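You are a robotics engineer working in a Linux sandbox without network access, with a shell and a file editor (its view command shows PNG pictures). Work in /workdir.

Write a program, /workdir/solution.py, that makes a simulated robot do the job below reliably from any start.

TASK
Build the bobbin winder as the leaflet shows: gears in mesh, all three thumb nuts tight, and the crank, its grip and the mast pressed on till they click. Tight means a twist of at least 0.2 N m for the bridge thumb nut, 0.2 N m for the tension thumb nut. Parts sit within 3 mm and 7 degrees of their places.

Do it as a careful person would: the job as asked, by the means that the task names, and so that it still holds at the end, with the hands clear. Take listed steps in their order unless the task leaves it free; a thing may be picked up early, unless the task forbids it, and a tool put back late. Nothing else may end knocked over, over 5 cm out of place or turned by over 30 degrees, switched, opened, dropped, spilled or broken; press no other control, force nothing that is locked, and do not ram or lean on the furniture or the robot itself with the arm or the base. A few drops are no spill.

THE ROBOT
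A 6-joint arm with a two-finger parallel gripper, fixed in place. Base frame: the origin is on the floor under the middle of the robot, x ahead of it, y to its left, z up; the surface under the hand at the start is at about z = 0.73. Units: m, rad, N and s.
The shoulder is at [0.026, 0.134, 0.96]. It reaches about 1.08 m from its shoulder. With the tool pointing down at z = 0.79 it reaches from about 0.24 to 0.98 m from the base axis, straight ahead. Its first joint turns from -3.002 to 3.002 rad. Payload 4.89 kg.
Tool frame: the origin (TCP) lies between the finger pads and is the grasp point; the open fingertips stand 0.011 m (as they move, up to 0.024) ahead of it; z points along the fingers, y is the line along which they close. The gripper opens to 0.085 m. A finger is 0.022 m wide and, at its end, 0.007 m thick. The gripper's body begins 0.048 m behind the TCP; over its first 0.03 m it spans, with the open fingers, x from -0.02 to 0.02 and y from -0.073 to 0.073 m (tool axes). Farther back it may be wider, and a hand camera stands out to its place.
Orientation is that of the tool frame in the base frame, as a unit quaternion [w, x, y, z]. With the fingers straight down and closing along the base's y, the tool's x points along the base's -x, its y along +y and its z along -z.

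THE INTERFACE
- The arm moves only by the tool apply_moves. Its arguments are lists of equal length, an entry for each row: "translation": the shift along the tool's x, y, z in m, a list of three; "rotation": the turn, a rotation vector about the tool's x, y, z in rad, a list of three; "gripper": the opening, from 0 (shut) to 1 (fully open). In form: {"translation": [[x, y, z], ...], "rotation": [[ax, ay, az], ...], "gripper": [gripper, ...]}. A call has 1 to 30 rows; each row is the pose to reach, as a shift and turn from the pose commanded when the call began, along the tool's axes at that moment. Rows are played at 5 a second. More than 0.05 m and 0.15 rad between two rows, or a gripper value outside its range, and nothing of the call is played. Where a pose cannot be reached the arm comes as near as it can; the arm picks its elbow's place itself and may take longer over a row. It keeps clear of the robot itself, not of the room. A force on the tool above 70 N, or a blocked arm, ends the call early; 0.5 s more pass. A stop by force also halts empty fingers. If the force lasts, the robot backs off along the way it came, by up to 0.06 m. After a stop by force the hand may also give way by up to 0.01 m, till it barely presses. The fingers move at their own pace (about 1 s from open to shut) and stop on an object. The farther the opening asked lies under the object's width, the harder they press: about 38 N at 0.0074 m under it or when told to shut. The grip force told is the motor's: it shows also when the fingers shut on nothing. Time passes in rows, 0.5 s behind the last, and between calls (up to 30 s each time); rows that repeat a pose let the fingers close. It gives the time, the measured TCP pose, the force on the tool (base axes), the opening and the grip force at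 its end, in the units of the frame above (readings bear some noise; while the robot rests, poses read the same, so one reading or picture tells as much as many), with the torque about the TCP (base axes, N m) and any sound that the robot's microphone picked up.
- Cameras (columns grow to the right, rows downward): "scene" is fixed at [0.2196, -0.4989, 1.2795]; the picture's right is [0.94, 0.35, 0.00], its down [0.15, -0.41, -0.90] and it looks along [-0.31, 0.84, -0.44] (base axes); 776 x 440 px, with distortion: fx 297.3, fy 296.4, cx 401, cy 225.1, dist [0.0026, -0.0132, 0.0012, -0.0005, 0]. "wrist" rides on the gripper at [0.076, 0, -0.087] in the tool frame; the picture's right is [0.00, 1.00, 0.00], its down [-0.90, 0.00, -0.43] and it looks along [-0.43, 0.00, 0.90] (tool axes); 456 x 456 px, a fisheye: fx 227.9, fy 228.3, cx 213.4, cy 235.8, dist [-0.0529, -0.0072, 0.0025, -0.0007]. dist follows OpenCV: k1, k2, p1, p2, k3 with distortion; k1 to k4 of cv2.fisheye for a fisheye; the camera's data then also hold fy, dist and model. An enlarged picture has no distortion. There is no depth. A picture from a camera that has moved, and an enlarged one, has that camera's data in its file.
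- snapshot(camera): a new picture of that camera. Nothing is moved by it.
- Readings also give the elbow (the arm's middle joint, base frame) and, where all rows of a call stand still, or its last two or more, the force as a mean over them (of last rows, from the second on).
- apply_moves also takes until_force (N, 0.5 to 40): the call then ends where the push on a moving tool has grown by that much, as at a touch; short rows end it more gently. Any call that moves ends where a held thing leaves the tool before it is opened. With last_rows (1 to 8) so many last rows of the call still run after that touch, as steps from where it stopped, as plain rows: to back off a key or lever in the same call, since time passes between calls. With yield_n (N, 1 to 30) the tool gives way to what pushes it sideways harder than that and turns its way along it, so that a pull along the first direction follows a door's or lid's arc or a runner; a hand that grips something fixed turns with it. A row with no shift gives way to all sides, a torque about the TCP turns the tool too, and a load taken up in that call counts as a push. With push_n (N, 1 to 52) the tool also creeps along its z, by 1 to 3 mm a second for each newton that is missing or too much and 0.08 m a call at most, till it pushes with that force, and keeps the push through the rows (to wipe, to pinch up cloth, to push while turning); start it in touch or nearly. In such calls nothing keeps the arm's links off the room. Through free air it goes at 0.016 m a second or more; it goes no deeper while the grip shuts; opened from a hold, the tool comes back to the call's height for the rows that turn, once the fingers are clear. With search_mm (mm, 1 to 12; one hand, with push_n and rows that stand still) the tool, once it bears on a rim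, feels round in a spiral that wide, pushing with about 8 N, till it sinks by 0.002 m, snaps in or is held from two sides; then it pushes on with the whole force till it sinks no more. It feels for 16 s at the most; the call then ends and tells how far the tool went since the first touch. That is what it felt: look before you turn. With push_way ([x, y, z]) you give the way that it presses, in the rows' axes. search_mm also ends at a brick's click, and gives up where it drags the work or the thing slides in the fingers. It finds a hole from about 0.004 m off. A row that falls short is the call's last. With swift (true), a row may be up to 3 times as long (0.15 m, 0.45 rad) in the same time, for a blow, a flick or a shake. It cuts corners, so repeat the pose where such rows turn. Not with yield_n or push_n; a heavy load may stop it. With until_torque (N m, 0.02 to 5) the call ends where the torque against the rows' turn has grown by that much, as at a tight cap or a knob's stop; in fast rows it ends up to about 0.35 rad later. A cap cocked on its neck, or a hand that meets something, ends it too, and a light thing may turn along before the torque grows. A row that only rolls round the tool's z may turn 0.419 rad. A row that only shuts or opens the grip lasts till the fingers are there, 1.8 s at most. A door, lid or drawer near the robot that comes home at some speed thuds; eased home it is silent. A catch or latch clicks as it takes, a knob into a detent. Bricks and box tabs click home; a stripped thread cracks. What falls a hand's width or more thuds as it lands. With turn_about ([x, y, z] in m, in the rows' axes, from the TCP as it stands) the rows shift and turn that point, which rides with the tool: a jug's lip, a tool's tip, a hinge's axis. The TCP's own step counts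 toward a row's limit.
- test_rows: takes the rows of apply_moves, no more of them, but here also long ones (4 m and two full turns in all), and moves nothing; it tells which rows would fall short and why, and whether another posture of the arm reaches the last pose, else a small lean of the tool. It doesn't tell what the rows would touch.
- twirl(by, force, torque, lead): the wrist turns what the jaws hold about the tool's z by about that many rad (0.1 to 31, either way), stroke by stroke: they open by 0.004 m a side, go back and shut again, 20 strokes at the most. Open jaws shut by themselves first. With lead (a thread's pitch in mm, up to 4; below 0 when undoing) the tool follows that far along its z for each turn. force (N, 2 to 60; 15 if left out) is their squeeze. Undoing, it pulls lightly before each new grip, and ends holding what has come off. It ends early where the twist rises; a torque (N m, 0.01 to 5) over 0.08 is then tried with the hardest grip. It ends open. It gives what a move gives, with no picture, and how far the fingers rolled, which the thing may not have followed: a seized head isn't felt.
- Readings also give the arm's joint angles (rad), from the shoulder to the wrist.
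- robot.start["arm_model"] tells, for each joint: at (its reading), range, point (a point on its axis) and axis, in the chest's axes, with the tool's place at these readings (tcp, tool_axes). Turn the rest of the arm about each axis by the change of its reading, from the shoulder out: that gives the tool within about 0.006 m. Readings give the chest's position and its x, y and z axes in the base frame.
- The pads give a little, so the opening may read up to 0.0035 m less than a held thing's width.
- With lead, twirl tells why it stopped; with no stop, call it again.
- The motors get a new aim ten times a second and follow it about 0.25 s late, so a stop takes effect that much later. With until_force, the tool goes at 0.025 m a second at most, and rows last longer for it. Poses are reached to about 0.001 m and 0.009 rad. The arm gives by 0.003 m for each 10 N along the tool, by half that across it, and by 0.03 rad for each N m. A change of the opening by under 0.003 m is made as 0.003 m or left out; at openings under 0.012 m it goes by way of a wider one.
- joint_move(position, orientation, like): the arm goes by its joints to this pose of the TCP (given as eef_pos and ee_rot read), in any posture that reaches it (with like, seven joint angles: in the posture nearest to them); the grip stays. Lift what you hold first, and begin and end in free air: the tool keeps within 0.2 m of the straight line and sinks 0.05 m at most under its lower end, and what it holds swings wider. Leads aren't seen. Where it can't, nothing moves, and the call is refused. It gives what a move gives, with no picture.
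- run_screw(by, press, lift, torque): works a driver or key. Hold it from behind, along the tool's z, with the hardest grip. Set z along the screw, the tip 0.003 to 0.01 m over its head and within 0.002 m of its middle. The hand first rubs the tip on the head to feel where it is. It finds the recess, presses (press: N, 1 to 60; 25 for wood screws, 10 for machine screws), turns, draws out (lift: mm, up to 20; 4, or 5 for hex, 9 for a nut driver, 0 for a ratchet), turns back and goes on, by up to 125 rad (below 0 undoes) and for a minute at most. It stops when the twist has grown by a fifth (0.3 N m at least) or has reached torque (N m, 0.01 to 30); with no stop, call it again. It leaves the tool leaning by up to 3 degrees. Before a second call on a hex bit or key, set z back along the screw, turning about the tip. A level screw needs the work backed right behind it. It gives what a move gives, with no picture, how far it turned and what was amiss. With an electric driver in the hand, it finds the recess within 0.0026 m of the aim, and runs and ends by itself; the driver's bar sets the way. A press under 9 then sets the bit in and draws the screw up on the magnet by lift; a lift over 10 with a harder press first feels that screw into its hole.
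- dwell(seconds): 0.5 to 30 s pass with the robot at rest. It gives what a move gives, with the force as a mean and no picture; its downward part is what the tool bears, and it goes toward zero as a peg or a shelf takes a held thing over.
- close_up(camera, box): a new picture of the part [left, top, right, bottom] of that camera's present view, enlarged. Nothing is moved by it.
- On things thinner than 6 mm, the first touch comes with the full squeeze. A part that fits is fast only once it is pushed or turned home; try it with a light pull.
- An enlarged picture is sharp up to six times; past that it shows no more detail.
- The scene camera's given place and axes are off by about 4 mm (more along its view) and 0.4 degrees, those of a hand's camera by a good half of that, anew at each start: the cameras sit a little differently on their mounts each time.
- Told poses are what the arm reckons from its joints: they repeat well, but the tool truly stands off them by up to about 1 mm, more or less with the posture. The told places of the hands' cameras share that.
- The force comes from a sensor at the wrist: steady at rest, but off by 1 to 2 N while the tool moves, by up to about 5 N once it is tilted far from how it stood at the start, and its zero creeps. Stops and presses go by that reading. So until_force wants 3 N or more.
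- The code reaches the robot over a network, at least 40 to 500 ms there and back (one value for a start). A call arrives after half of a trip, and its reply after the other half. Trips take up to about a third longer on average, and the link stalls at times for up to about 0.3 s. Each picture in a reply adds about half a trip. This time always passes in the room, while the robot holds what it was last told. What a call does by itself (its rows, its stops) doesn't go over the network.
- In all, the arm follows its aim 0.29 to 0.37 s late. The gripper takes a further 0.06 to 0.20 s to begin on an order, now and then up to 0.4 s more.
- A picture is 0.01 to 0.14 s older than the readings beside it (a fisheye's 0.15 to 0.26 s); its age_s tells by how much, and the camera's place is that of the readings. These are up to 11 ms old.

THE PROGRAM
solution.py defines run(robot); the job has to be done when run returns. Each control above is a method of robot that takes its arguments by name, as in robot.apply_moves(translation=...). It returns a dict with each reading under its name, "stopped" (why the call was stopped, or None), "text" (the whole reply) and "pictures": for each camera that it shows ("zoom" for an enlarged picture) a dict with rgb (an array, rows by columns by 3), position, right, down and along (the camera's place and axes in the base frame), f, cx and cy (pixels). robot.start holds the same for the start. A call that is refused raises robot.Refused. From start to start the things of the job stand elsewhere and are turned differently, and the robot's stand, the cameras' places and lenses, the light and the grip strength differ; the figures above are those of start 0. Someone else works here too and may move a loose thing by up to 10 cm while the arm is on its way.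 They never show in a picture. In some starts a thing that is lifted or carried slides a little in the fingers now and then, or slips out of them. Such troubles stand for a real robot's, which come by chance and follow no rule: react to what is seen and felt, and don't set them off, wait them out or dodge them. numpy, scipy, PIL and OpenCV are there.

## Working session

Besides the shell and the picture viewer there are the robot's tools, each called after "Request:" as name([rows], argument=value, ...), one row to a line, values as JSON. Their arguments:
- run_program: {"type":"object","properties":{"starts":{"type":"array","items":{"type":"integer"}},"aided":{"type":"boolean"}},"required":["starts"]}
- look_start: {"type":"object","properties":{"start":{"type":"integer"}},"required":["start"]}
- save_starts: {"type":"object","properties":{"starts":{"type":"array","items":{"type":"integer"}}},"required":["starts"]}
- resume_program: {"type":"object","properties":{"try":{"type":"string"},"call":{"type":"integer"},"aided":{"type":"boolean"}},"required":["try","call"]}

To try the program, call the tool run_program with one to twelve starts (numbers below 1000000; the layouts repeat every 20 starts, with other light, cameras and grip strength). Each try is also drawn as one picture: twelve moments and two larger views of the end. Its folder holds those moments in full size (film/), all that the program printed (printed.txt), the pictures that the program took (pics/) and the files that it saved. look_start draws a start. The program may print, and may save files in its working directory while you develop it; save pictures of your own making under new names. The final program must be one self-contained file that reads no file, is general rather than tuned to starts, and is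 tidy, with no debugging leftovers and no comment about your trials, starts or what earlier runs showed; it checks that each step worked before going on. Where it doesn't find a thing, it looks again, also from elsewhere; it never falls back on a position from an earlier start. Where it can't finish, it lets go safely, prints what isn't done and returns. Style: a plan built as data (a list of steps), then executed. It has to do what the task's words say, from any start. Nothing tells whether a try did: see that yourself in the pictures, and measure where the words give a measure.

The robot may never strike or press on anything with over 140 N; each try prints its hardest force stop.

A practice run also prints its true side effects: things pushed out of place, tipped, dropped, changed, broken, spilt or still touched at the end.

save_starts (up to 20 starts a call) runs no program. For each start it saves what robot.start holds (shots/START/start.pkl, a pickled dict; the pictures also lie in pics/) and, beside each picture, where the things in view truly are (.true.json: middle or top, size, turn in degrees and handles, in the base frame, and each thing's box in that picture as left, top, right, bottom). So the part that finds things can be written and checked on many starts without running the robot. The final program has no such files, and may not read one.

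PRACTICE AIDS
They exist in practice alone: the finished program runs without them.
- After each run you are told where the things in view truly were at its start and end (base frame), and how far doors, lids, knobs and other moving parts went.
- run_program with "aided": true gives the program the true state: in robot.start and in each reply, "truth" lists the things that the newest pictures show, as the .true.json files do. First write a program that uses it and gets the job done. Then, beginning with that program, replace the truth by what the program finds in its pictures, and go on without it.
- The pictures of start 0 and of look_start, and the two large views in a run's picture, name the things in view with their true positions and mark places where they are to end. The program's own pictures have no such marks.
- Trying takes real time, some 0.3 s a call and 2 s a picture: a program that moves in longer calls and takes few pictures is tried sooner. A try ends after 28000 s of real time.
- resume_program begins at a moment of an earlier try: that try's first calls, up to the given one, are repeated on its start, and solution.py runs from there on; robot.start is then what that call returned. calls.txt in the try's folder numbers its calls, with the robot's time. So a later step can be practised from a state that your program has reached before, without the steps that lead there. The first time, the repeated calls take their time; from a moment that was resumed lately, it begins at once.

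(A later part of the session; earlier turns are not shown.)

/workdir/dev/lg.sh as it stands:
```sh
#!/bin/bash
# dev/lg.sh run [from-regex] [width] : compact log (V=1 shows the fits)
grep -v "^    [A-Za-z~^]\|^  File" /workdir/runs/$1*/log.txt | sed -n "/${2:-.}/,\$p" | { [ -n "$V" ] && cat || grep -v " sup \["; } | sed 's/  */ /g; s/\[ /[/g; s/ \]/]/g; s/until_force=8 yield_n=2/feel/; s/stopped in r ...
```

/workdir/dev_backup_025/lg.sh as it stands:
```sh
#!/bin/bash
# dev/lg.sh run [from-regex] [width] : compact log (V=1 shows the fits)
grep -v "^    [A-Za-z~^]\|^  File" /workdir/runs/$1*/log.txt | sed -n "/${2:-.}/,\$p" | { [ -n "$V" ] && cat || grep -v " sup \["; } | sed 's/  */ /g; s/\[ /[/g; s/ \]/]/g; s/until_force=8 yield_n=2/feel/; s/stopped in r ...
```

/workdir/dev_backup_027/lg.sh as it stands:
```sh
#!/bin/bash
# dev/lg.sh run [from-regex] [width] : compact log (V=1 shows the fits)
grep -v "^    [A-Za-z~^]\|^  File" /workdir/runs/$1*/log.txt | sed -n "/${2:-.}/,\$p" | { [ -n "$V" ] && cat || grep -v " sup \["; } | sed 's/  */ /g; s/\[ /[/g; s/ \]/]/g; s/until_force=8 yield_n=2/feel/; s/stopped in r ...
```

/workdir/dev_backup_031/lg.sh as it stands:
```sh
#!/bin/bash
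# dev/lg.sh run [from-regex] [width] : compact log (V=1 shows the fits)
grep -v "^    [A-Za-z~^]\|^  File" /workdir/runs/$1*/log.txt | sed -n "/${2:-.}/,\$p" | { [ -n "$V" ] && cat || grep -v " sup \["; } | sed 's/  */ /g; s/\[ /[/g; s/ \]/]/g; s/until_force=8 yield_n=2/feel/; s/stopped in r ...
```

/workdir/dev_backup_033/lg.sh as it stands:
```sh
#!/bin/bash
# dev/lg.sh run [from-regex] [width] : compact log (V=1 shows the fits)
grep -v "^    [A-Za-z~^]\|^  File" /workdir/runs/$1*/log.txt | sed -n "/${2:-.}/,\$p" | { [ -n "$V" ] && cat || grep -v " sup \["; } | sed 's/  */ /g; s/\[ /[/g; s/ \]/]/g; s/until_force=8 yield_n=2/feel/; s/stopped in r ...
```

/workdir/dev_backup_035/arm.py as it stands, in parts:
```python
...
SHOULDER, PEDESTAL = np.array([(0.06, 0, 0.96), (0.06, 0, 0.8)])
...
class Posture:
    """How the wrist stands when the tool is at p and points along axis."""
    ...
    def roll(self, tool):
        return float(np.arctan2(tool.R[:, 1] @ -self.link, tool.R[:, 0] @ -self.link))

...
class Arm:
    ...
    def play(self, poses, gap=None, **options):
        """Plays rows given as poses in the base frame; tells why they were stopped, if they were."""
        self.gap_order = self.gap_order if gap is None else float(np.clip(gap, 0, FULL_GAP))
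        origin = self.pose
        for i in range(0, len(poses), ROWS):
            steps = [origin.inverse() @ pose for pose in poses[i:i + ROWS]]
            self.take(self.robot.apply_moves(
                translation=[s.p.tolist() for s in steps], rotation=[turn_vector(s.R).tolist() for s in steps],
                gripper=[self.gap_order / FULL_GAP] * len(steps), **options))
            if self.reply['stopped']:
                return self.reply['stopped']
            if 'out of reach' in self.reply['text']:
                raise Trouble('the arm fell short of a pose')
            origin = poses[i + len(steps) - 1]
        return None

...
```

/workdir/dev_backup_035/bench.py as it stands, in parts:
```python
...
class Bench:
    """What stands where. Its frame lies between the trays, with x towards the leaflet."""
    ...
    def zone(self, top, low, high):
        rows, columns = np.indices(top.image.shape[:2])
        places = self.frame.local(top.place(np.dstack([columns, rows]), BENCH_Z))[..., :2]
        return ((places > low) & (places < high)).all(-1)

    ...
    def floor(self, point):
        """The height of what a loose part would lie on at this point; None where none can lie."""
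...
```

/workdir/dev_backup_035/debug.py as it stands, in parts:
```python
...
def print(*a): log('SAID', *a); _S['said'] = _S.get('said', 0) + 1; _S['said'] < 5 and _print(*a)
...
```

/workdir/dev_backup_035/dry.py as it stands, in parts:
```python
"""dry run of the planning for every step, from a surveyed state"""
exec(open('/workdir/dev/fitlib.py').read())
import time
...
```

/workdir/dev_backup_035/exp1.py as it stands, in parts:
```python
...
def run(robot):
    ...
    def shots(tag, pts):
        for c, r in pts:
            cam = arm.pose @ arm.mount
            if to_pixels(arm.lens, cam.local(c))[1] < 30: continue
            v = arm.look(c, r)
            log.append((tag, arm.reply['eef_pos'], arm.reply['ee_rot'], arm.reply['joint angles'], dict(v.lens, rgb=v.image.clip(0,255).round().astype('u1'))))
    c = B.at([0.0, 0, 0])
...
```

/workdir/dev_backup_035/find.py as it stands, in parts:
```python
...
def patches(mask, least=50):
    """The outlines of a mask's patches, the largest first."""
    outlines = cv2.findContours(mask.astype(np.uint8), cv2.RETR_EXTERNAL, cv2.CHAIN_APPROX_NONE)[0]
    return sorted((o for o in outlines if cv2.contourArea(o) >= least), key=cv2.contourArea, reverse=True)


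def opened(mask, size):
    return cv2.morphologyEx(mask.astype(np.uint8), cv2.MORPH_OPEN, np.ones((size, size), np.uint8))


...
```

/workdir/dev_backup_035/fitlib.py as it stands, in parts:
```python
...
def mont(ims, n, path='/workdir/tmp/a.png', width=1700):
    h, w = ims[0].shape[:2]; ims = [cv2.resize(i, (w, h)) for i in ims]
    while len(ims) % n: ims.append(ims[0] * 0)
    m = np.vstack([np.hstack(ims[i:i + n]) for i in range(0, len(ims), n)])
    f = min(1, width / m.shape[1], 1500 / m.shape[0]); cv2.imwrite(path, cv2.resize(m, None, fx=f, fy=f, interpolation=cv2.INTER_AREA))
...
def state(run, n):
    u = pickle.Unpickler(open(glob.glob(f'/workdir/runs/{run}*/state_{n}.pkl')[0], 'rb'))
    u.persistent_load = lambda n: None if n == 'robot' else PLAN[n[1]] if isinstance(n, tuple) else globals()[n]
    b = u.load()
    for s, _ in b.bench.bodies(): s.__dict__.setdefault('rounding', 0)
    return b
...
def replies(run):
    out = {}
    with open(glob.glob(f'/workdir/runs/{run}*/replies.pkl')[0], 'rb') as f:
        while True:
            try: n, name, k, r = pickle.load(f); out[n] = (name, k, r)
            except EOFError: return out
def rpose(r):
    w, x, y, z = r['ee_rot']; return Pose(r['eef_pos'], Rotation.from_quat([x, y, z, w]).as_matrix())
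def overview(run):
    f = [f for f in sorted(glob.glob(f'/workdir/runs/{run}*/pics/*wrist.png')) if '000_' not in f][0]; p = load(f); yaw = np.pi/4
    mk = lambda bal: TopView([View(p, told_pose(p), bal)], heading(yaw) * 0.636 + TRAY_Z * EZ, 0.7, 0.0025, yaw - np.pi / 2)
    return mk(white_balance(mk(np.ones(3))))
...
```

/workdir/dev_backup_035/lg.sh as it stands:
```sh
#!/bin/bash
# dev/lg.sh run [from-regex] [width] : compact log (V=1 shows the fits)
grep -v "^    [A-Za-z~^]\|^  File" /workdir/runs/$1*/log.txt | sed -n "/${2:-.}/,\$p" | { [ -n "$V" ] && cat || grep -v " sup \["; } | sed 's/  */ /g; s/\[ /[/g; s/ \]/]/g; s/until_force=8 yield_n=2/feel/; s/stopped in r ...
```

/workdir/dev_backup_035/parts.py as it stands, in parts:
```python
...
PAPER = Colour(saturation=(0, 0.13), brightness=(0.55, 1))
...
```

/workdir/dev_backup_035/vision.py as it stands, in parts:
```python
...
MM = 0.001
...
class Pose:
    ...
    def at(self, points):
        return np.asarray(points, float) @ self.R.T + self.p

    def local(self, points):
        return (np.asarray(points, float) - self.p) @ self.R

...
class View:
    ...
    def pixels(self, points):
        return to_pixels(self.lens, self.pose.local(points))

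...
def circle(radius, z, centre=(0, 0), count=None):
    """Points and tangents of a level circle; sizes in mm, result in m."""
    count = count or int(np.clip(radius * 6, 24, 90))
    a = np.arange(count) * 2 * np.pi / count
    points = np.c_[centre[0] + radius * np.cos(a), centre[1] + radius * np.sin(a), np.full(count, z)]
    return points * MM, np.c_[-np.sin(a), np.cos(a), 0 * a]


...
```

View /workdir/tmp/a.png

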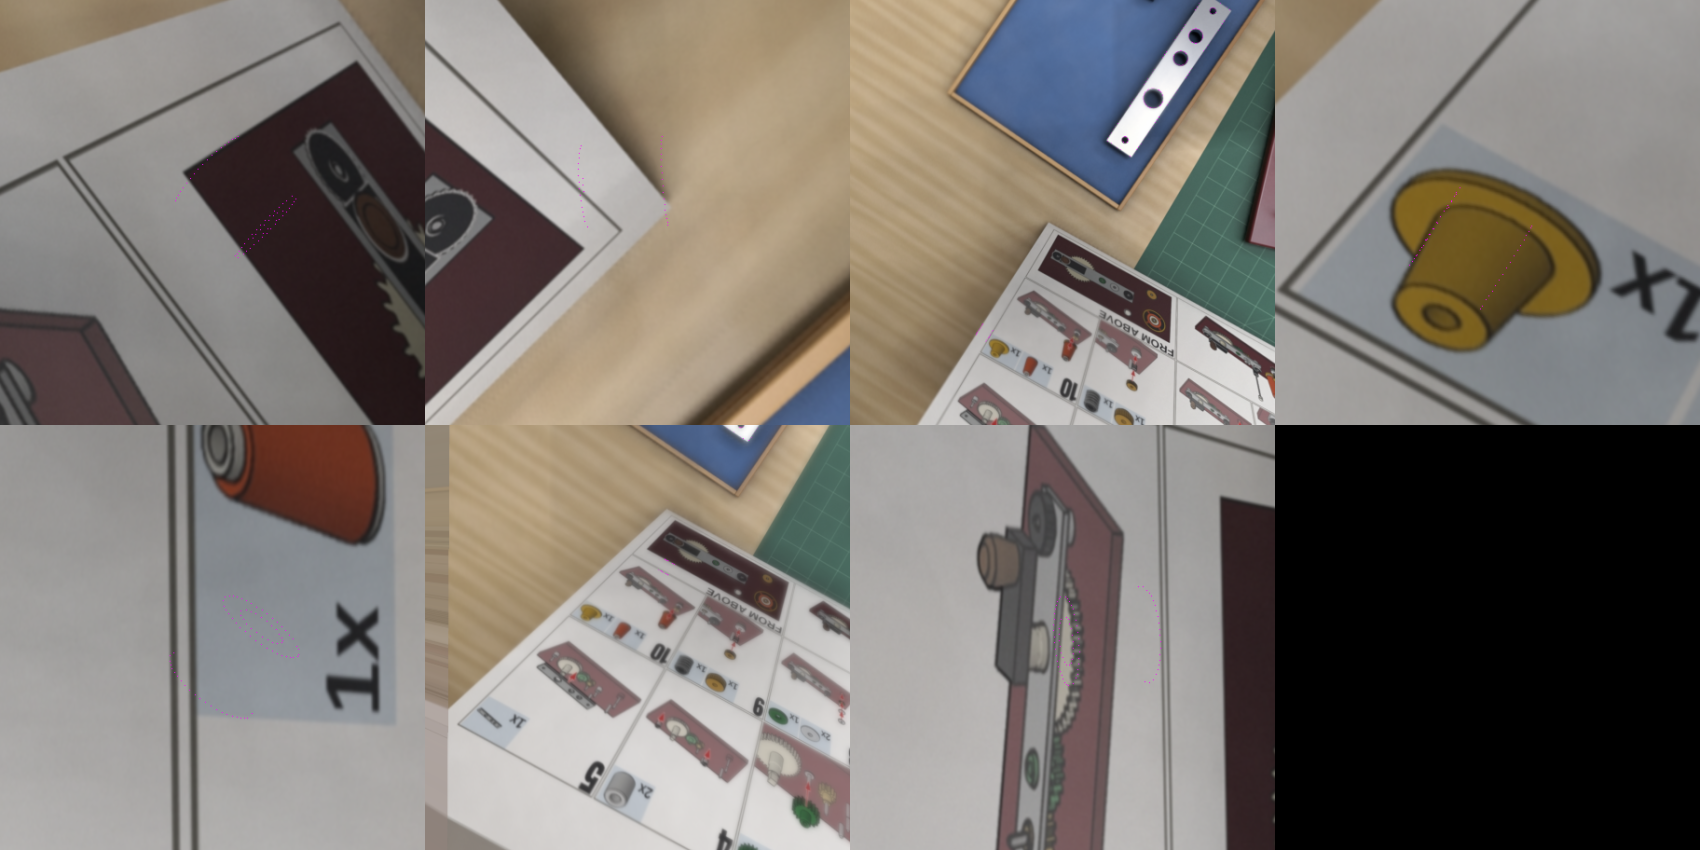

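```bash
cd /workdir && cat > tmp/t1.py <<'E'
exec(open('/workdir/dev/fitlib.py').read())
run='035_start88'
b=state(run,44)
print(len(b.bench.furniture), [(s.blocks/MM, p.p, np.degrees(p.yaw)) for s,p in b.bench.furniture])
top=overview(run)
B=Bench(top)
mask = PAPER.mask(top.image) & B.zone(top, (0.1, -B.spread - 0.1), (0.5, B.spread))
print([cv2.contourArea(o) for o in patches(opened(mask,3),10)])
im=top.image.clip(0,255).astype('u1')[...,::-1].copy()
m=np.dstack([mask*255]*3).astype('u1')
mont([im,m],2)
E
python3 tmp/t1.py; sed -n 1,169p dev/find.py
```

```text
2 [(array([[[  -3., -200.,  -20.],
        [ 100.,  200.,  325.]]]), array([0.68, 0.56, 0.73]), np.float64(42.61405596961115)), (array([[[ 64.77, 447.97,   0.  ],
        [320.82, 678.51,  75.  ]]]), array([0.55, 0.41, 0.73]), np.float64(45.84497579224564))]
[15872.0, 341.5, 169.5, 31.5, 19.0]


# ----------------------------------------------------------------------------- finding parts

@dataclass(eq=False)
class Part:
    kind: Kind
    pose: Pose
    score: float = 0.0
    doubts: int = 0

    @property
    def middle(self):
        return self.pose.at([self.kind.blot[0] * MM, 0, self.kind.size[2] * MM / 2])

    @property
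    def radius(self):
        half_length, half_width, height = self.kind.size
        return MM * np.hypot(np.hypot(half_length, half_width * (half_length != half_width)), height / 2)

    @property
    def body(self):
        return self.kind.shape, self.pose

    def is_at(self, other):
        return self.kind is other.kind and np.linalg.norm(self.middle - other.middle) < 0.008

    def covers(self, other, eye):
        """Whether an eye sees the other part's patch of colour in line with this part."""
        spot = other.pose.at([other.kind.blot[0] * MM, 0, other.kind.blot[1] * MM])
        line = spot + np.outer(np.arange(-0.13, 0.13, 0.002), unit(eye - spot))
        return self.kind.shape.distance(self.pose.local(line)).min() < 2 * MM


def patches(mask, least=50):
    """The outlines of a mask's patches, the largest first."""
    outlines = cv2.findContours(mask.astype(np.uint8), cv2.RETR_EXTERNAL, cv2.CHAIN_APPROX_NONE)[0]
    return sorted((o for o in outlines if cv2.contourArea(o) >= least), key=cv2.contourArea, reverse=True)


def opened(mask, size):
    return cv2.morphologyEx(mask.astype(np.uint8), cv2.MORPH_OPEN, np.ones((size, size), np.uint8))


def box_round(top, outline, z):
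    """The smallest level rectangle round an outline: its frame, x along it, and its half sizes."""
    a, b, c, _ = top.place(cv2.boxPoints(cv2.minAreaRect(outline)), z)
    long, short = sorted((b - a, c - b), key=np.linalg.norm, reverse=True)
    return upright((a + c) / 2, bearing(long)), np.linalg.norm([long, short], axis=1) / 2


def blots(top, masks, half_length, half_width, z, count):
    """Where any of the masks has patches of this size (m): pixel, yaw and how clearly, the clearest first."""
    scale = top.lens['f'] / (top.pose.p[2] - z)
    shrink = max(1.0, scale * half_width / 6)
    small = cv2.resize(np.dstack(masks).astype(np.float32), None, fx=1 / shrink, fy=1 / shrink, interpolation=cv2.INTER_AREA)
    band = max(4 * MM, 0.4 * half_width)
    reach = int((np.hypot(half_length, half_width) + band) * scale / shrink) + 1
    x, y = np.meshgrid(*[np.arange(-reach, reach + 1) * shrink / scale] * 2)
    angles = [0.0] if half_length == half_width else np.arange(0, np.pi, 4 * MM / half_length)
    responses = []
    for a in angles:
        outside = np.hypot(x, y) - half_width if len(angles) == 1 else np.maximum(
            np.abs(x * np.cos(a) + y * np.sin(a)) - half_length, np.abs(y * np.cos(a) - x * np.sin(a)) - half_width)
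        inner, outer = outside <= 0, (outside > 0) & (outside <= band)
        responses.append(np.atleast_3d(cv2.filter2D(small, -1, inner / inner.sum() - outer / outer.sum())).max(2))
    best, which, found = np.max(responses, 0), np.argmax(responses, 0), []
    while len(found) < count and best.max() > 0.12:
        row, column = np.unravel_index(best.argmax(), best.shape)
        found.append(((np.array([column, row]) + 0.5) * shrink - 0.5, top.pose.yaw - angles[which[row, column]],
                      float(best[row, column])))
        cv2.circle(best, (int(column), int(row)), int((half_width + band) * scale / shrink), 0.0, -1)
    return found


def side_tilts(kind):
    """The tilts at which a turned part lies on its side."""
    r0, z0, r1, z1 = kind.shape.solids[:, 2:].T
    corners = np.c_[np.r_[r0, r1, -r0, -r1], np.r_[z0, z1, z0, z1]]
    hull = cv2.convexHull(corners.astype(np.float32))[:, 0].astype(float)
    sides = np.roll(hull, -1, 0) - hull
    return [np.arccos(unit(side)[0]) for side in sides
            if unit(side)[1] > 0.3 and side[1] > max(5, 0.25 * kind.size[2]) * MM]


def attitudes(kind, yaw, toppled):
    """The axes with which a part may stand, or else lean, lie or stand on its head."""
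    if kind.period > np.pi:
        ways = product(np.array([-3.5, 0, 3.5]) / kind.size[0], kind.falls) if toppled else [(0, (0, 0))]
        return [turn(EZ * (yaw + end + off)) @ turn(EY * pitch) @ turn(EX * roll)
                for off, (roll, pitch) in ways for end in (0, np.pi)]
    if not toppled:
        return [turn(EZ * a) for a in np.arange(4 if kind.period else 1) * kind.outline_period / 4]
    tips = [(0.45, 8), (0.85, 12), (np.pi, int(kind.headstand))]
    tips += [(tilt, int(np.clip(kind.size[2], 24, 72))) for tilt in side_tilts(kind)]
    return [turn(heading(2 * np.pi * i / count) * tilt) for tilt, count in tips for i in range(count)]


def colouring(kind, pose, views, screens=()):
    """How well the pictures show a part's colour at this pose: 0.25 to 1."""
    points, hits = np.vstack([line[0] for line in kind.skin]), []
    for view in views:
        world = pose.at(points[~kind.shape.hides(points, pose.local(view.pose.p))])
        world = world[~hidden(world, view.pose.p, screens) & (view.margin(view.pixels(world)) > 0)]
        hits += list(kind.colour.mask(view.colours(world))) if len(world) else []
    return min(1.0, 0.25 + (np.mean(hits) if hits else 0.5))


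def likeness(kind, pose, views, screens=()):
    """How well the pictures bear out a part at this pose, by its edges and its colour: 0 to 1."""
    shown = max(np.mean(view.margin(view.pixels(pose.at(kind.shape.hull))) > 0) for view in views)
    return support(kind.shape, pose, views, screens) * colouring(kind, pose, views, screens) * min(1.0, 1.3 * shown)


def oriented(kind, pose, views, screens=()):
    """Of the poses that share this one's outline, the one that the part's mark bears out."""
    if kind.mark is None:
        return pose
    middle = Pose((kind.blot[0] * MM, 0, 0))
    poses = [pose @ middle @ upright((0, 0, 0), i * kind.repeat) @ middle.inverse()
             for i in range(round(kind.period / kind.repeat))]
    return max(poses, key=lambda pose: support(kind.mark, pose, views, screens, within=0.5 * MM))


def sightings(kind, top, bench, toppled, count, screens):
    """Where a top view of the bench may show a part of this kind."""
    x, z, half_length, half_width = np.array(kind.blot) * MM
    along, z = (z - min(z, half_width) / 2, min(z, half_width)) if toppled else (z, z)
    found = []
    shown = top.standing_out(max(0.055, 5 * half_width, min(0.11, 3.5 * half_length)))
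    masks = [mask & shown for mask in kind.colour.masks(top.image)]
    for pixel, yaw, clarity in blots(top, masks, half_length, half_width, TRAY_Z + z, 4 * count):
        level = bench.floor(top.place(pixel, TRAY_Z + z))
        if level is None or hidden([top.place(pixel, level + z / 2)], top.pose.p, screens)[0]:
            continue
        level += REST * MM * (kind.rests is not None and level == TRAY_Z and not toppled)
        tries = []
        for axes in attitudes(kind, yaw, toppled):
            offset = axes @ (x, 0, along)
            pose = Pose(top.place(pixel, level - (kind.shape.hull @ axes[2]).min() + offset[2]) - offset, axes)
            tries.append(slide_search(kind.shape, pose, top, (EX, EY), 5 * MM + 0.3 * half_width))
        fits = []
        for _, pose in sorted(tries, key=lambda t: -t[0])[:3 if toppled else 2]:
            lean = 0.1 if toppled else 0.02 if kind is CRANK else 0.003
            pose = refine(kind.shape, pose, [top], np.array([0.003, 0.003, lean / 100, lean, lean, 0.1]), screens,
                          reaches=(3, 1.5, 0.8, 0.5))
            odds = min(1.0, 0.45 + clarity) * (0.85 if toppled else 1) * (1 if bench.has_room(kind.shape, pose) else 0.6)
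            fits.append(Part(kind, pose, odds * likeness(kind, pose, [top], screens)))
        found += sorted((part for part in fits if bench.floor(part.middle)), key=lambda part: -part.score)[:1]
        if len(found) == count:
            break
    return sorted(found, key=lambda part: -part.score)


def alternatives(part, top, side, screens):
    """Of all attitudes that a part may have where it is, those that best meet two views; roughly placed."""
    kind, centre, ray = part.kind, part.pose.local(part.middle), unit(top.pose.p - part.middle)

    def ranked(starts, span):
        tries = []
        for start, spin in product(starts, np.arange(3 if 0 < kind.period < np.pi else 1) * kind.outline_period / 3):
            above, pose = slide_search(kind.shape, start @ upright(-centre, spin), top, (EX, EY), span, screens)
            aside, pose = slide_search(kind.shape, pose, side, [ray], 0.012, screens)
            tries.append(((above + aside) * colouring(kind, pose, [top, side], screens), pose))
        return [pose for _, pose in sorted(tries, key=lambda t: -t[0])]
    rough = ranked([Pose(part.middle, axes) for toppled in (False, True) for axes in attitudes(kind, part.pose.yaw, toppled)],
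                   3 * MM + 0.3 * min(part.radius, 0.05))
    tips = [np.eye(3)] + [turn(heading(a) * 0.2) for a in np.arange(6) * np.pi / 3]
    return [ranked([pose @ Pose(centre, tip) for tip in tips], 3 * MM)[0] for pose in rough[:5]]
```

```bash
cd /workdir && cat >> tmp/t1.py <<'E'
s,p=b.bench.furniture[0]
c=p.at(np.array([(0,-.2,0),(0,.2,0),(0,.2,.325),(0,-.2,.325)]))
px=top.pixels(c)
cv2.polylines(im,[px.round().astype('i4')],True,(255,0,255),1)
cv2.polylines(m,[px.round().astype('i4')],True,(255,0,255),1)
for q in [(.870,.375,.738),(.952,.532,.738),(.907,.45,.74)]:
    cv2.circle(im,tuple(top.pixels(np.array([q]))[0].round().astype(int).tolist()),3,(0,0,255),-1)
    print(b.bench.floor(np.array(q)), p.local(np.array(q)))
im=cv2.resize(im,None,fx=1.5,fy=1.5);m=cv2.resize(m,None,fx=1.5,fy=1.5)
mont([im,m],2)
E
python3 tmp/t1.py
```

```text
2 [(array([[[  -3., -200.,  -20.],
        [ 100.,  200.,  325.]]]), array([0.68, 0.56, 0.73]), np.float64(42.61405596961115)), (array([[[ 64.77, 447.97,   0.  ],
        [320.82, 678.51,  75.  ]]]), array([0.55, 0.41, 0.73]), np.float64(45.84497579224564))]
[15872.0, 341.5, 169.5, 31.5, 19.0]
0.73 [ 0.01 -0.26  0.01]
0.73 [ 0.15 -0.2   0.1 ]
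0.73 [ 0.07 -0.23  0.06]
```

View /workdir/tmp/a.png

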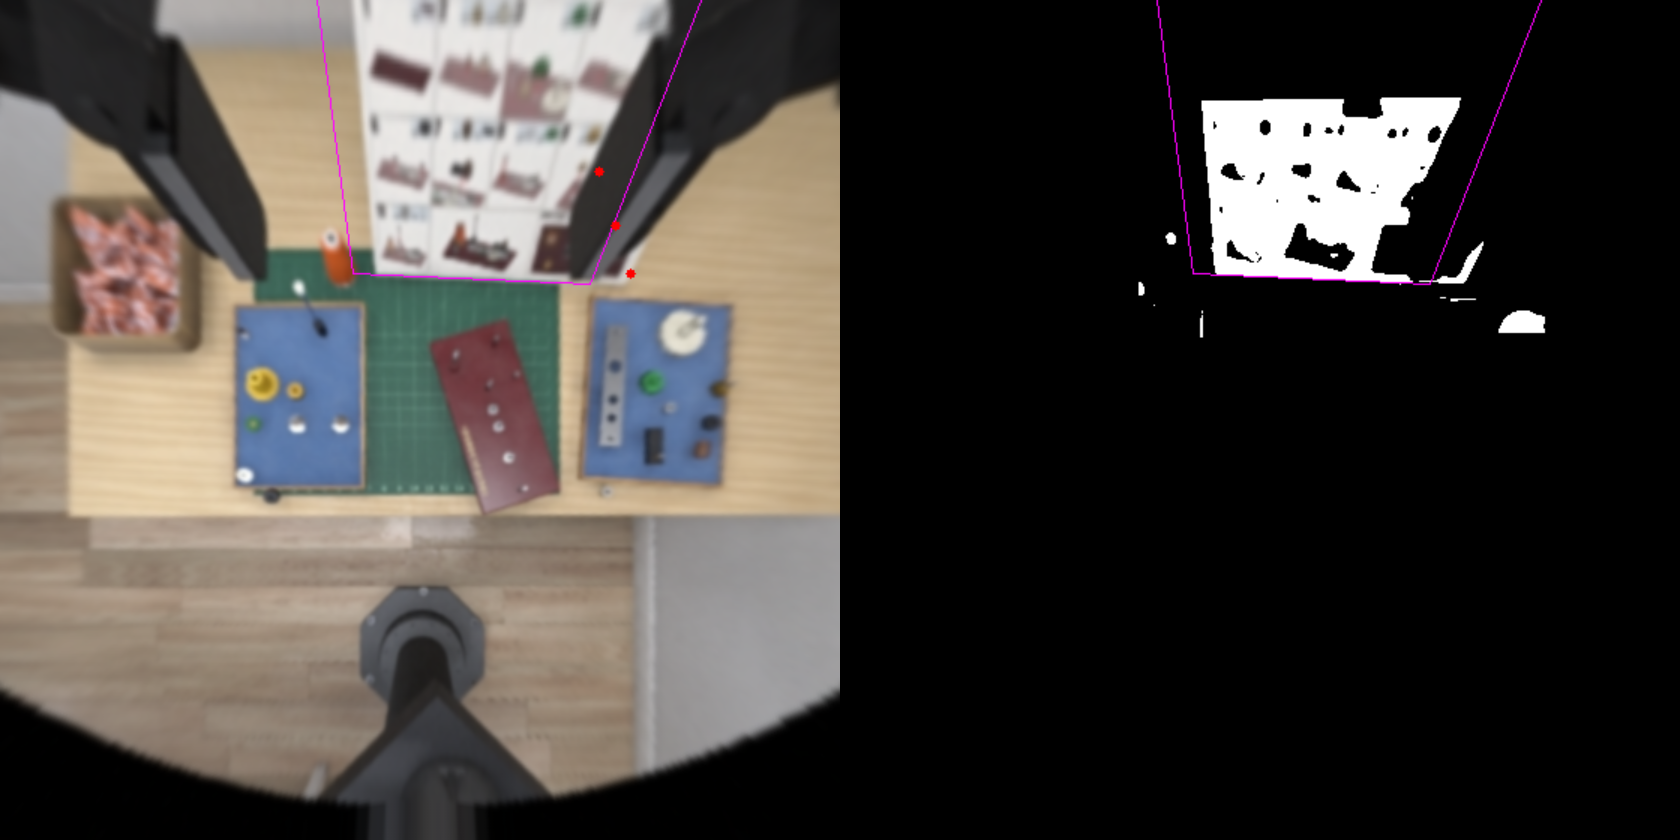

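```bash
cd /workdir && cat > tmp/t2.py <<'E'
exec(open('/workdir/dev/fitlib.py').read())
R=replies('035_start88')
for n in range(146,157):
    name,k,r=R[n]
    if name!='apply_moves': continue
    p=rpose(r); P=Posture(p.p,p.axis)
    print(n,p.p,p.axis,'stretch %.3f'%np.linalg.norm(P.forearm-SHOULDER),'roll %.2f'%P.roll(p),np.array(r['joint angles']), len(k['translation']))
E
python3 tmp/t2.py; dev/lg.sh 035_start98 '== crank grip' | head -120
```

```text
148 [0.82 0.42 0.88] [-0.  0. -1.] stretch 0.770 roll -1.35 [0.35 1.03 0.   0.68 1.71 1.57 1.35] 30
149 [0.85 0.4  0.88] [-0. -0. -1.] stretch 0.792 roll -2.66 [0.32 1.12 0.   0.5  1.62 1.57 2.66] 13
151 [0.86 0.4  0.85] [-0.   -0.01 -1.  ] stretch 0.796 roll -1.61 [0.31 1.19 0.   0.45 1.63 1.58 1.61] 12
153 [0.87 0.4  0.9 ] [ 0.01  0.   -1.  ] stretch 0.816 roll -1.91 [0.31 1.31 0.   0.06 1.38 1.57 1.91] 24
154 [0.87 0.4  0.92] [ 0.01  0.   -1.  ] stretch 0.817 roll -1.90 [0.31 1.32 0.   0.02 1.35 1.57 1.9 ] 4
155 [0.87 0.4  0.93] [ 0.02  0.   -1.  ] stretch 0.817 roll -1.91 [0.31 1.29 0.   0.04 1.35 1.57 1.91] 4
156 [0.87 0.4  0.95] [ 0.02  0.02 -1.  ] stretch 0.817 roll -1.90 [0.31 1.28 0.   0.02 1.33 1.56 1.9 ] 4
== crank grip #304 t=900.8 real 1193
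 host [69.21 -0.11 40.5] yaw 0.4 tilt 0.0
 grasp [689.56 139.74 748.27] yaw 47.5 tilt 94.9 sc 0.35 cost 4.73 gap 32 pitch 48 roll -0.94 [-7.63 0. 29.07]
 measured True [688.9 139.8 747.49] yaw 43.8 tilt 90.8 sc 0.37
 grasp [688.9 139.8 747.49] yaw 43.8 tilt 90.8 sc 0.37 cost 4.41 gap 32 pitch 48 roll -0.95 [-7.63 -0. 29.07]
 measured True [688.93 139.89 747.64] yaw 43.5 tilt 90.7 sc 0.44
 #315 t 930.7 z 763.2 gap 21.6 gf 49.3 F [-0.1 -1.6 0.4] Tz 0.11 
 held [-7.83 -0.16 29.02] tilt 48.3 yaw 118.9 sc 0.48
 set down
 #319 until_force=4 t 942.1 z 762.7 gap 21.6 gf 49.2 F [1.6 -1.6 0.9] Tz 0.17 STOP: touch 
 #320 t 943.6 z 762.7 gap 31.9 gf 0.0 F [1. -1.5 0.4] Tz 0.14 
 grasp [631.55 135.21 737.] yaw -45.6 tilt 0.0 sc 0.45 cost 0.13 gap 32 pitch 0 roll -1.57 [0. 0. 34.7]
 measured True [631.49 135.24 737.] yaw -45.6 tilt 0.0 sc 0.54
 #327 t 957.2 z 771.5 gap 21.1 gf 48.8 F [-0.1 -1.8 0.9] Tz 0.04 
 held [-0.28 -0.31 34.43] tilt 0.4 yaw 133.9 sc 0.52
rough base [751.89 450.17 746.] yaw 133.3 tilt 0.0
 held [0.38 -0.35 34.41] tilt 0.4 yaw 134.0 sc 0.58
 #337 feel t 982.0 z 831.8 gap 21.1 gf 47.3 F [-1.3 -3.2 1.5] Tz 0.05 
 left -3.11 side [-1.45 -0.49]
 #338 t 983.5 z 831.9 gap 31.7 gf 0.0 F [-0.6 -2.5 1.6] Tz 0.04 
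rough base [373.46 449.92 746.] yaw -135.3 tilt 0.0
rough base [370.12 454.76 746.] yaw -117.5 tilt 0.0
rough base [374.24 452.74 746.] yaw -116.8 tilt 0.0
 height NONE
SAID crank grip: the crank grip is not down in its place
== crank grip #360 t=1037.8 real 1318
rough base [374.18 452.7 746.] yaw -116.9 tilt 0.0
 host [67.24 0.09 40.5] yaw 13.2 tilt 0.0
 trays [609.13 202.07] 52.5 [195.03 626.17] 45.0
stock [9/10] cone holder 0.42
 trays [609.13 202.07] 52.5 [195.03 626.17] 45.0
stock [9/10] cone holder 0.42
 trays [609.13 202.07] 52.5 [195.03 626.17] 45.0
stock [10/10] cone holder 0.42; crank grip 0.39^49
 NOT LOCATED [622.78 423.37 736.4] yaw -1.3 tilt 49.5
 trays [609.13 202.07] 52.5 [195.03 626.17] 45.0
stock [9/10] cone holder 0.42
 trays [609.13 202.07] 52.5 [195.03 626.17] 45.0
stock [9/10] cone holder 0.42
 trays [609.13 202.07] 52.5 [195.03 626.17] 45.0
stock [9/10] cone holder 0.42
 trays [609.13 202.07] 52.5 [195.03 626.17] 45.0
stock [9/10] cone holder 0.42
 trays [609.13 202.07] 52.5 [195.03 626.17] 45.0
stock [9/10] cone holder 0.42; spring 0.28^90
 trays [609.13 202.07] 52.5 [195.03 626.17] 45.0
stock [9/10] cone holder 0.42; spring 0.28^90
 trays [609.13 202.07] 52.5 [195.03 626.17] 45.0
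stock [9/10] cone holder 0.42
 trays [609.13 202.07] 52.5 [195.03 626.17] 45.0
stock [9/10] cone holder 0.42
 trays [609.13 202.07] 52.5 [195.03 626.17] 45.0
stock [9/10] cone holder 0.42
rough base [370.07 454.8 746.] yaw -117.5 tilt 0.0
rough base [371.79 454.09 746.] yaw -117.0 tilt 0.0
rough base [373.77 452.76 746.] yaw -116.8 tilt 0.0
 height NONE
SAID crank grip: the crank grip is not down in its place
== crank grip #509 t=1245.3 real 1538
rough base [370.04 454.78 746.] yaw -117.5 tilt 0.0
 host [66.04 1.03 40.5] yaw -6.2 tilt 0.0
 trays [609.13 202.07] 52.5 [195.03 626.17] 45.0
stock [10/10] cone holder 0.42; crank grip 0.19
 grasp [616.06 414.81 730.] yaw -3.1 tilt 0.0 sc 0.19 cost 0.26 gap 32 pitch 0 roll 0.60 [0. 0. 34.7]
 measured False [614.57 415.67 730.] yaw -3.1 tilt 0.0 sc 0.24
 grasp [615.88 414.89 730.] yaw -3.1 tilt 0.0 sc 0.24 cost 0.24 gap 32 pitch 0 roll 0.60 [0. 0. 34.7]
 measured True [615.82 415.71 730.] yaw -3.1 tilt 0.0 sc 0.24
 #536 t 1308.7 z 764.3 gap 21.6 gf 50.5 F [-0.6 -2.3 0.9] Tz 0.05 
 held [-1.2 -1.04 34.33] tilt 0.4 yaw -117.2 sc 0.24
rough base [374.16 452.65 746.] yaw -116.9 tilt 0.0
 held [-1.35 0.45 34.5] tilt 0.3 yaw -117.2 sc 0.24
 #546 feel t 1330.6 z 831.5 gap 21.6 gf 50.9 F [-0.6 -1.4 0.3] Tz 0.02 
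 left -3.51 side [-0.18 -0.45]
 #547 t 1332.3 z 831.5 gap 31.9 gf 0.1 F [-0.8 -1.6 0.7] Tz 0.03 
rough base [374.2 452.82 746.] yaw -116.8 tilt 0.0
rough base [370.1 454.71 746.] yaw -117.5 tilt 0.0
rough base [375.77 456.8 746.] yaw -116.7 tilt 0.0
 height NONE
SAID crank grip: the crank grip is not down in its place
== crank grip #568 t=1382.0 real 1678
rough base [371.59 454.09 746.] yaw -117.0 tilt 0.0
 host [65.08 1.72 40.5] yaw -0.0 tilt 0.0
 trays [609.13 202.07] 52.5 [195.03 626.17] 45.0
stock [10/10] cone holder 0.42; crank grip 0.19^82
 grasp [318.51 327.84 754.96] yaw 48.3 tilt 84.6 sc 0.19 cost 5.40 gap 32 pitch 60 roll 2.46 [-19.72 0. 26.2]
 measured True [339.77 312.3 755.24] yaw 47.7 tilt 84.6 sc 0.49
 grasp [339.77 312.3 755.24] yaw 47.7 tilt 84.6 sc 0.49 cost 16.74 gap 32 pitch 120 roll -0.73 [-9.72 0. 16.7]
 measured True [339.58 311.91 754.9] yaw 47.0 tilt 84.6 sc 0.51
 #593 t 1469.8 z 775.6 gap 20.0 gf 43.3 F [0.3 -3.9 5.4] Tz -0.11 
 held [-8.74 -0.45 18.5] tilt 120.1 yaw 54.3 sc 0.52
 #595 t 1471.6 z 790.2 gap 9.9 gf 0.1 F [0.6 -1.7 -0.3] Tz -0.05 STOP: the held thing left the tool 
SAID crank grip: the part slipped out of the fingers
== crank grip #596 t=1473.2 real 1793
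rough base [373.03 450.76 746.] yaw -116.8 tilt 0.0
 host [64.29 0.83 40.5] yaw 12.1 tilt 0.0
 trays [609.13 202.07] 52.5 [195.03 626.17] 45.0
stock [10/10] cone holder 0.42; crank grip 0.22^67
 grasp [329.04 318.18 774.24] yaw 44.6 tilt 84.0 sc 0.22 cost 15.99 gap 32 pitch 120 roll -0.49 [-14.72 -0. 16.7]
 measured False [328.9 318.15 775.17] yaw 47.1 tilt 87.1 sc 0.04
 grasp [329.01 318.77 775.05] yaw 47.4 tilt 86.7 sc 0.04 cost 16.10 gap 32 pitch 120 roll -0.53 [-14.72 0. 16.7]
 measured False [308.57 330.8 754.05] yaw 52.9 tilt 83.5 sc 0.09
 trays [609.13 202.07] 52.5 [195.03 626.17] 45.0
stock [9/10] cone holder 0.42
 trays [609.13 202.07] 52.5 [195.03 626.17] 45.0
stock [10/10] cone holder 0.42; crank grip 0.16^73
 trays [609.13 202.07] 52.5 [195.03 626.17] 45.0
stock [10/10] cone holder 0.42; crank grip 0.16^73
 trays [609.13 202.07] 52.5 [195.03 626.17] 45.0
stock [10/10] cone holder 0.42; crank grip 0.16^73
 trays [609.13 202.07] 52.5 [195.03 626.17] 45.0
stock [10/10] cone holder 0.42; spring 0.24^78; crank grip 0.16^73
 trays [609.13 202.07] 52.5 [195.03 626.17] 45.0
stock [10/10] cone holder 0.42; spring 0.24^78; crank grip 0.16^73
 trays [609.13 202.07] 52.5 [195.03 626.17] 45.0
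stock [10/10] cone holder 0.42; crank grip 0.16^73
 trays [609.13 202.07] 52.5 [195.03 626.17] 45.0
stock [10/10] cone holder 0.42; crank grip 0.16^73
 trays [609.13 202.07] 52.5 [195.03 626.17] 45.0
stock [10/10] cone holder 0.42; crank grip 0.16^73
 grasp [330.32 318.43 774.79] yaw 44.9 tilt 86.4 sc 0.16 cost 16.05 gap 32 pitch 120 roll -0.55 [-14.72 -0. 16.7]
```

```bash
cd /workdir && V=1 dev/lg.sh 035_start98 | grep  "^==\|rough\|mount \|fit_base\|SAID\|height" | head -90; V=1 dev/lg.sh 035_start98 '== crank grip' | sed -n 1,70p
```

```text
rough base [373.98 453.92 746.] yaw 63.3 tilt 0.0
mount [1.9 -1.29 -1.27] [-5.24 -2.29 3.69] base [372.84 455.13 746.] yaw 63.0 tilt 0.0
== spindle gear #73 t=102.1 real 247
 fit_base o014 d [-0.07 0.19 -0.] rot [-0. -0. 0.02] sup [0.46] z 746.0
 fit_base o015 d [0.04 0.07 -0.] rot [-0. -0. 0.01] sup [0.45] z 746.0
 height 1.22 yaw -29.6
== large gear #88 t=140.3 real 297
 fit_base o027 d [-0.19 0.17 -0.] rot [0. -0. 0.] sup [0.7] z 746.0
 fit_base o028 d [-0.19 0.23 -0.] rot [0. -0. 0.] sup [0.7] z 746.0
 height 0.73 yaw 0.5
== middle gear #103 t=173.1 real 339
 fit_base o042 d [0.03 0.18 -0.] rot [-0. 0. -0.04] sup [0.49] z 746.0
 fit_base o043 d [0.06 -0. -0.] rot [-0. 0. -0.04] sup [0.49] z 746.0
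 height 0.81 yaw -89.7
== left spacer #118 t=201.9 real 375
SAID left spacer: the fingers did not get hold of the spacer
== left spacer #140 t=235.6 real 414
 fit_base o086 d [-0.11 -0.02 -0.] rot [0. -0. 0.02] sup [0.76] z 746.0
 fit_base o087 d [0.08 0.1 -0.] rot [0. -0. 0.01] sup [0.77] z 746.0
 height -0.06 yaw 30.0
== right spacer #158 t=276.8 real 463
 fit_base o105 d [-0.15 -0.45 -0.] rot [-0. 0. -0.] sup [0.1] z 746.0
 fit_base o106 d [-0.15 -0.45 -0.] rot [-0. 0. -0.] sup [0.1] z 746.0
 height 0.51 yaw -120.0
== bridge #176 t=315.6 real 500
 fit_base o122 d [0.04 0.02 -0.] rot [0. -0. -0.] sup [0.89] z 746.0
 fit_base o123 d [0. 0. -0.] rot [0. -0. -0.] sup [0.89] z 746.0
 height -0.54 yaw -0.0
== left thumb nut #192 t=348.7 real 535
 fit_base o137 d [-0.07 -0.06 -0.] rot [0. -0. 0.03] sup [0.6] z 746.0
 fit_base o138 d [0.03 -0.11 -0.] rot [0. -0. -0.02] sup [0.68] z 746.0
 height 5.66 yaw -75.0
 height -0.13 yaw -75.2
== right thumb nut #217 t=552.6 real 787
SAID right thumb nut: the part slipped out of the fingers
== right thumb nut #227 t=574.1 real 805
 fit_base o203 d [-0.05 0.5 -0.] rot [-0. 0. 0.04] sup [0.51] z 746.0
 fit_base o204 d [0. 0. 0.] rot [0. 0. 0.] sup [0.0] z 746.0
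 height 5.82 yaw -90.0
 height -0.77 yaw -90.0
== crank #278 t=849.0 real 1132
 fit_base o210 d [0.12 -0.23 -0.] rot [-0. 0. 0.01] sup [0.6] z 746.0
 fit_base o211 d [-0.29 -0.54 -0.] rot [-0. -0. -0.03] sup [0.58] z 746.0
 fit_base o221 d [-0. 0.11 -0.] rot [0. -0. -0.09] sup [0.48] z 746.0
 fit_base o222 d [0.19 -0.03 -0.] rot [0. -0. -0.01] sup [0.49] z 746.0
 height 2.01 yaw 0.9
 height 0.07 yaw 0.8
== crank grip #304 t=900.8 real 1193
 fit_base o228 d [-0.16 0.52 -0.] rot [0. -0. 0.02] sup [0.51] z 746.0
 fit_base o229 d [0.08 -1.08 -0.] rot [0. -0. 0.32] sup [0.38] z 746.0
 fit_base o265 d [0.06 -0.13 0.] rot [0. -0. -0.13] sup [0.34] z 746.0
 fit_base o266 d [-0.33 0. -0.] rot [-0. -0. 0.] sup [0.33] z 746.0
 fit_base o267 d [0.7 0.89 0.] rot [-0. -0. -0.36] sup [0.13] z 746.0
 fit_base o268 d [-0.76 -0.5 -0.] rot [0. 0. -0.21] sup [0.07] z 746.0
rough base [751.89 450.17 746.] yaw 133.3 tilt 0.0
 fit_base o272 d [0.38 0.69 0.] rot [0. 0. -0.03] sup [0.1] z 746.0
 fit_base o273 d [0. 0. 0.] rot [0. 0. 0.] sup [0.0] z 746.0
 fit_base o274 d [-0.71 -0.44 0.] rot [0. -0. 0.03] sup [0.12] z 746.0
 fit_base o275 d [-1.03 1.28 0.] rot [-0. 0. -0.77] sup [0.11] z 746.0
rough base [373.46 449.92 746.] yaw -135.3 tilt 0.0
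 fit_base o278 d [0.09 -0.31 -0.] rot [0. -0. 0.42] sup [0.25] z 746.0
 fit_base o279 d [1.64 0.15 0.] rot [0. -0. -1.44] sup [0.05] z 746.0
rough base [370.12 454.76 746.] yaw -117.5 tilt 0.0
 fit_base o280 d [0.07 0.44 0.] rot [0. -0. 0.05] sup [0.2] z 746.0
 fit_base o281 d [-0.11 -0.17 0.] rot [0. -0. -0.] sup [0.03] z 746.0
 fit_base o282 d [-0.88 0.49 0.] rot [-0. 0. -0.19] sup [0.24] z 746.0
 fit_base o283 d [-0.36 0.06 0.] rot [-0. 0. 0.17] sup [0.06] z 746.0
rough base [374.24 452.74 746.] yaw -116.8 tilt 0.0
 height NONE
SAID crank grip: the crank grip is not down in its place
== crank grip #360 t=1037.8 real 1318
 fit_base o288 d [-0.86 0.48 0.] rot [0. 0. -0.2] sup [0.22] z 746.0
 fit_base o289 d [0.86 -0.13 -0.] rot [-0. 0. -0.01] sup [0.12] z 746.0
 fit_base o290 d [-0.63 0.89 -0.] rot [0. -0. -0.19] sup [0.19] z 746.0
 fit_base o291 d [-0.57 0.15 -0.] rot [0. -0. 0.12] sup [0.07] z 746.0
rough base [374.18 452.7 746.] yaw -116.9 tilt 0.0
 fit_base o308 d [0.38 0.77 -0.] rot [-0. -0. -0.04] sup [0.25] z 746.0
 fit_base o309 d [-0.02 0.13 -0.] rot [-0. -0. -0.] sup [0.03] z 746.0
 fit_base o310 d [0.25 0.81 -0.] rot [0. -0. 0.34] sup [0.24] z 746.0
 fit_base o311 d [2.08 -0.87 0.] rot [0. -0. -0.34] sup [0.05] z 746.0
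rough base [370.07 454.8 746.] yaw -117.5 tilt 0.0
 fit_base o314 d [-0.04 0.54 -0.] rot [0. -0. 0.08] sup [0.24] z 746.0
 fit_base o315 d [1.2 0.04 0.] rot [-0. 0. -0.65] sup [0.09] z 746.0
rough base [371.79 454.09 746.] yaw -117.0 tilt 0.0
 fit_base o316 d [-0.02 0.65 0.] rot [0. -0. -0.01] sup [0.23] z 746.0
 fit_base o317 d [-0.1 0.21 0.] rot [-0. 0. -0.] sup [0.03] z 746.0
 fit_base o318 d [-0.52 0.8 -0.] rot [0. -0. -0.3] sup [0.17] z 746.0
 fit_base o319 d [-0.06 0.28 -0.] rot [0. -0. -0.33] sup [0.08] z 746.0
rough base [373.77 452.76 746.] yaw -116.8 tilt 0.0
 height NONE
== crank grip #304 t=900.8 real 1193
 fit_base o228 d [-0.16 0.52 -0.] rot [0. -0. 0.02] sup [0.51] z 746.0
 fit_base o229 d [0.08 -1.08 -0.] rot [0. -0. 0.32] sup [0.38] z 746.0
 sight_host o230 d [-0.21 0.12 -0.] rot [-0. -0. -0.44] sup [0.95] z 786.5
 host [69.21 -0.11 40.5] yaw 0.4 tilt 0.0
 locate o231 d [0.22 -0.07 -2.23] rot [1.26 1.36 0.06] sup [0.69] z 747.0
 grasp [689.56 139.74 748.27] yaw 47.5 tilt 94.9 sc 0.35 cost 4.73 gap 32 pitch 48 roll -0.94 [-7.63 0. 29.07]
 measure o232 d [-0.25 -0.42 0.39] rot [0.8 -0.32 -1.09] sup [0.57, 0.36] z 747.5
 measure o234 d [-0.54 -0.85 1.86] rot [-3.15 -3.3 -2.47] sup [0.26, 0.55] z 747.5
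 measure o236 d [-0.4 0.03 0.58] rot [0.13 -1.2 0.59] sup [0.26, 0.56] z 747.5
 measure o238 d [-0.06 0.32 0.72] rot [0.87 -0.81 2.38] sup [0.26, 0.55] z 747.5
 measure o240 d [0.02 -0.12 0.8] rot [-0.08 -1.2 -0.08] sup [0.54, 0.36] z 747.5
 measure o242 d [-0.34 -0.45 0.17] rot [-0.68 0.55 -0.55] sup [0.29, 0.26] z 745.1
 measured True [688.9 139.8 747.49] yaw 43.8 tilt 90.8 sc 0.37
 grasp [688.9 139.8 747.49] yaw 43.8 tilt 90.8 sc 0.37 cost 4.41 gap 32 pitch 48 roll -0.95 [-7.63 -0. 29.07]
 measure o244 d [0.02 0.09 -0.1] rot [-0.63 0.83 -0.22] sup [0.31, 0.6] z 747.6
 measure o246 d [0.74 0.42 -0.01] rot [0.71 -0.3 3.99] sup [0.58, 0.43] z 747.6
 measure o248 d [-0.03 0.02 0.2] rot [-0.56 -0.51 0.56] sup [0.32, 0.59] z 747.7
 measure o250 d [-0.39 0.29 -0.29] rot [2.26 1.54 0.29] sup [0.32, 0.59] z 747.7
 measure o252 d [-0.38 -0.65 0.12] rot [-0.02 -0.24 0.38] sup [0.28, 0.25] z 745.2
 measure o254 d [0.29 -0.22 0.68] rot [-4.17 -1.23 1.68] sup [0.59, 0.42] z 747.6
 measured True [688.93 139.89 747.64] yaw 43.5 tilt 90.7 sc 0.44
 #315 t 930.7 z 763.2 gap 21.6 gf 49.3 F [-0.1 -1.6 0.4] Tz 0.11 
 fit o256 d [-0.02 0.13 0.] rot [-0. -0.02 -0.11] sup [0.48] z 747.6
 held [-7.83 -0.16 29.02] tilt 48.3 yaw 118.9 sc 0.48
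 set down
 #319 until_force=4 t 942.1 z 762.7 gap 21.6 gf 49.2 F [1.6 -1.6 0.9] Tz 0.17 STOP: touch 
 #320 t 943.6 z 762.7 gap 31.9 gf 0.0 F [1. -1.5 0.4] Tz 0.14 
 locate o257 d [-0.14 0. -0.] rot [-0. 0. -0.] sup [0.83] z 737.0
 grasp [631.55 135.21 737.] yaw -45.6 tilt 0.0 sc 0.45 cost 0.13 gap 32 pitch 0 roll -1.57 [0. 0. 34.7]
 measure o258 d [-0.11 -0.16 -0.14] rot [-0.49 0.16 0.] sup [0.82, 0.6] z 736.8
 measure o260 d [-0.06 0.02 -0.] rot [-0.01 0.01 -0.04] sup [0.82, 0.6] z 737.0
 measure o262 d [0.05 0.18 -0.] rot [-0.01 0.01 -0.02] sup [0.82, 0.6] z 737.0
 measured True [631.49 135.24 737.] yaw -45.6 tilt 0.0 sc 0.54
 #327 t 957.2 z 771.5 gap 21.1 gf 48.8 F [-0.1 -1.8 0.9] Tz 0.04 
 fit o264 d [-0.07 0.07 0.] rot [-0.01 -0.03 -1.77] sup [0.52] z 737.0
 held [-0.28 -0.31 34.43] tilt 0.4 yaw 133.9 sc 0.52
 fit_base o265 d [0.06 -0.13 0.] rot [0. -0. -0.13] sup [0.34] z 746.0
 fit_base o266 d [-0.33 0. -0.] rot [-0. -0. 0.] sup [0.33] z 746.0
 fit_base o267 d [0.7 0.89 0.] rot [-0. -0. -0.36] sup [0.13] z 746.0
 fit_base o268 d [-0.76 -0.5 -0.] rot [0. 0. -0.21] sup [0.07] z 746.0
rough base [751.89 450.17 746.] yaw 133.3 tilt 0.0
 fit o269 d [0.06 -0.1 -0.] rot [-0.02 0.02 0.05] sup [0.58] z 822.4
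 held [0.38 -0.35 34.41] tilt 0.4 yaw 134.0 sc 0.58
 #337 feel t 982.0 z 831.8 gap 21.1 gf 47.3 F [-1.3 -3.2 1.5] Tz 0.05 
 left -3.11 side [-1.45 -0.49]
 #338 t 983.5 z 831.9 gap 31.7 gf 0.0 F [-0.6 -2.5 1.6] Tz 0.04 
 sight_mounted o270 d [0.02 -0.02 -0.29] rot [0.08 0.02 0.] sup [0.1] z 799.9
 sight_mounted o271 d [-0. 0. 0.43] rot [0. -0.01 0.] sup [0.08] z 812.8
 fit_base o272 d [0.38 0.69 0.] rot [0. 0. -0.03] sup [0.1] z 746.0
 fit_base o273 d [0. 0. 0.] rot [0. 0. 0.] sup [0.0] z 746.0
 fit_base o274 d [-0.71 -0.44 0.] rot [0. -0. 0.03] sup [0.12] z 746.0
 fit_base o275 d [-1.03 1.28 0.] rot [-0. 0. -0.77] sup [0.11] z 746.0
rough base [373.46 449.92 746.] yaw -135.3 tilt 0.0
 sight_mounted o276 d [0.01 -0.01 -0.58] rot [-0.01 0. -0.] sup [0.08] z 800.3
 sight_mounted o277 d [0.02 -0.01 -2.51] rot [-0.02 0.02 -0.] sup [0.08] z 800.4
 fit_base o278 d [0.09 -0.31 -0.] rot [0. -0. 0.42] sup [0.25] z 746.0
 fit_base o279 d [1.64 0.15 0.] rot [0. -0. -1.44] sup [0.05] z 746.0
rough base [370.12 454.76 746.] yaw -117.5 tilt 0.0
 fit_base o280 d [0.07 0.44 0.] rot [0. -0. 0.05] sup [0.2] z 746.0
 fit_base o281 d [-0.11 -0.17 0.] rot [0. -0. -0.] sup [0.03] z 746.0
 fit_base o282 d [-0.88 0.49 0.] rot [-0. 0. -0.19] sup [0.24] z 746.0
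 fit_base o283 d [-0.36 0.06 0.] rot [-0. 0. 0.17] sup [0.06] z 746.0
rough base [374.24 452.74 746.] yaw -116.8 tilt 0.0
 sight_mounted o284 d [0. 0. 0.25] rot [-0.01 -0.01 0.] sup [0.06] z 801.8
 sight_mounted o285 d [-0.01 -0.03 0.04] rot [0.08 -0.04 0.] sup [0.09] z 813.4
 height NONE
 sight_mounted o286 d [0. 0. 0.08] rot [-0.02 0. 0.] sup [0.07] z 801.3
 sight_mounted o287 d [0. 0. -1.48] rot [-0.01 0.01 0.] sup [0.07] z 801.4
SAID crank grip: the crank grip is not down in its place
```

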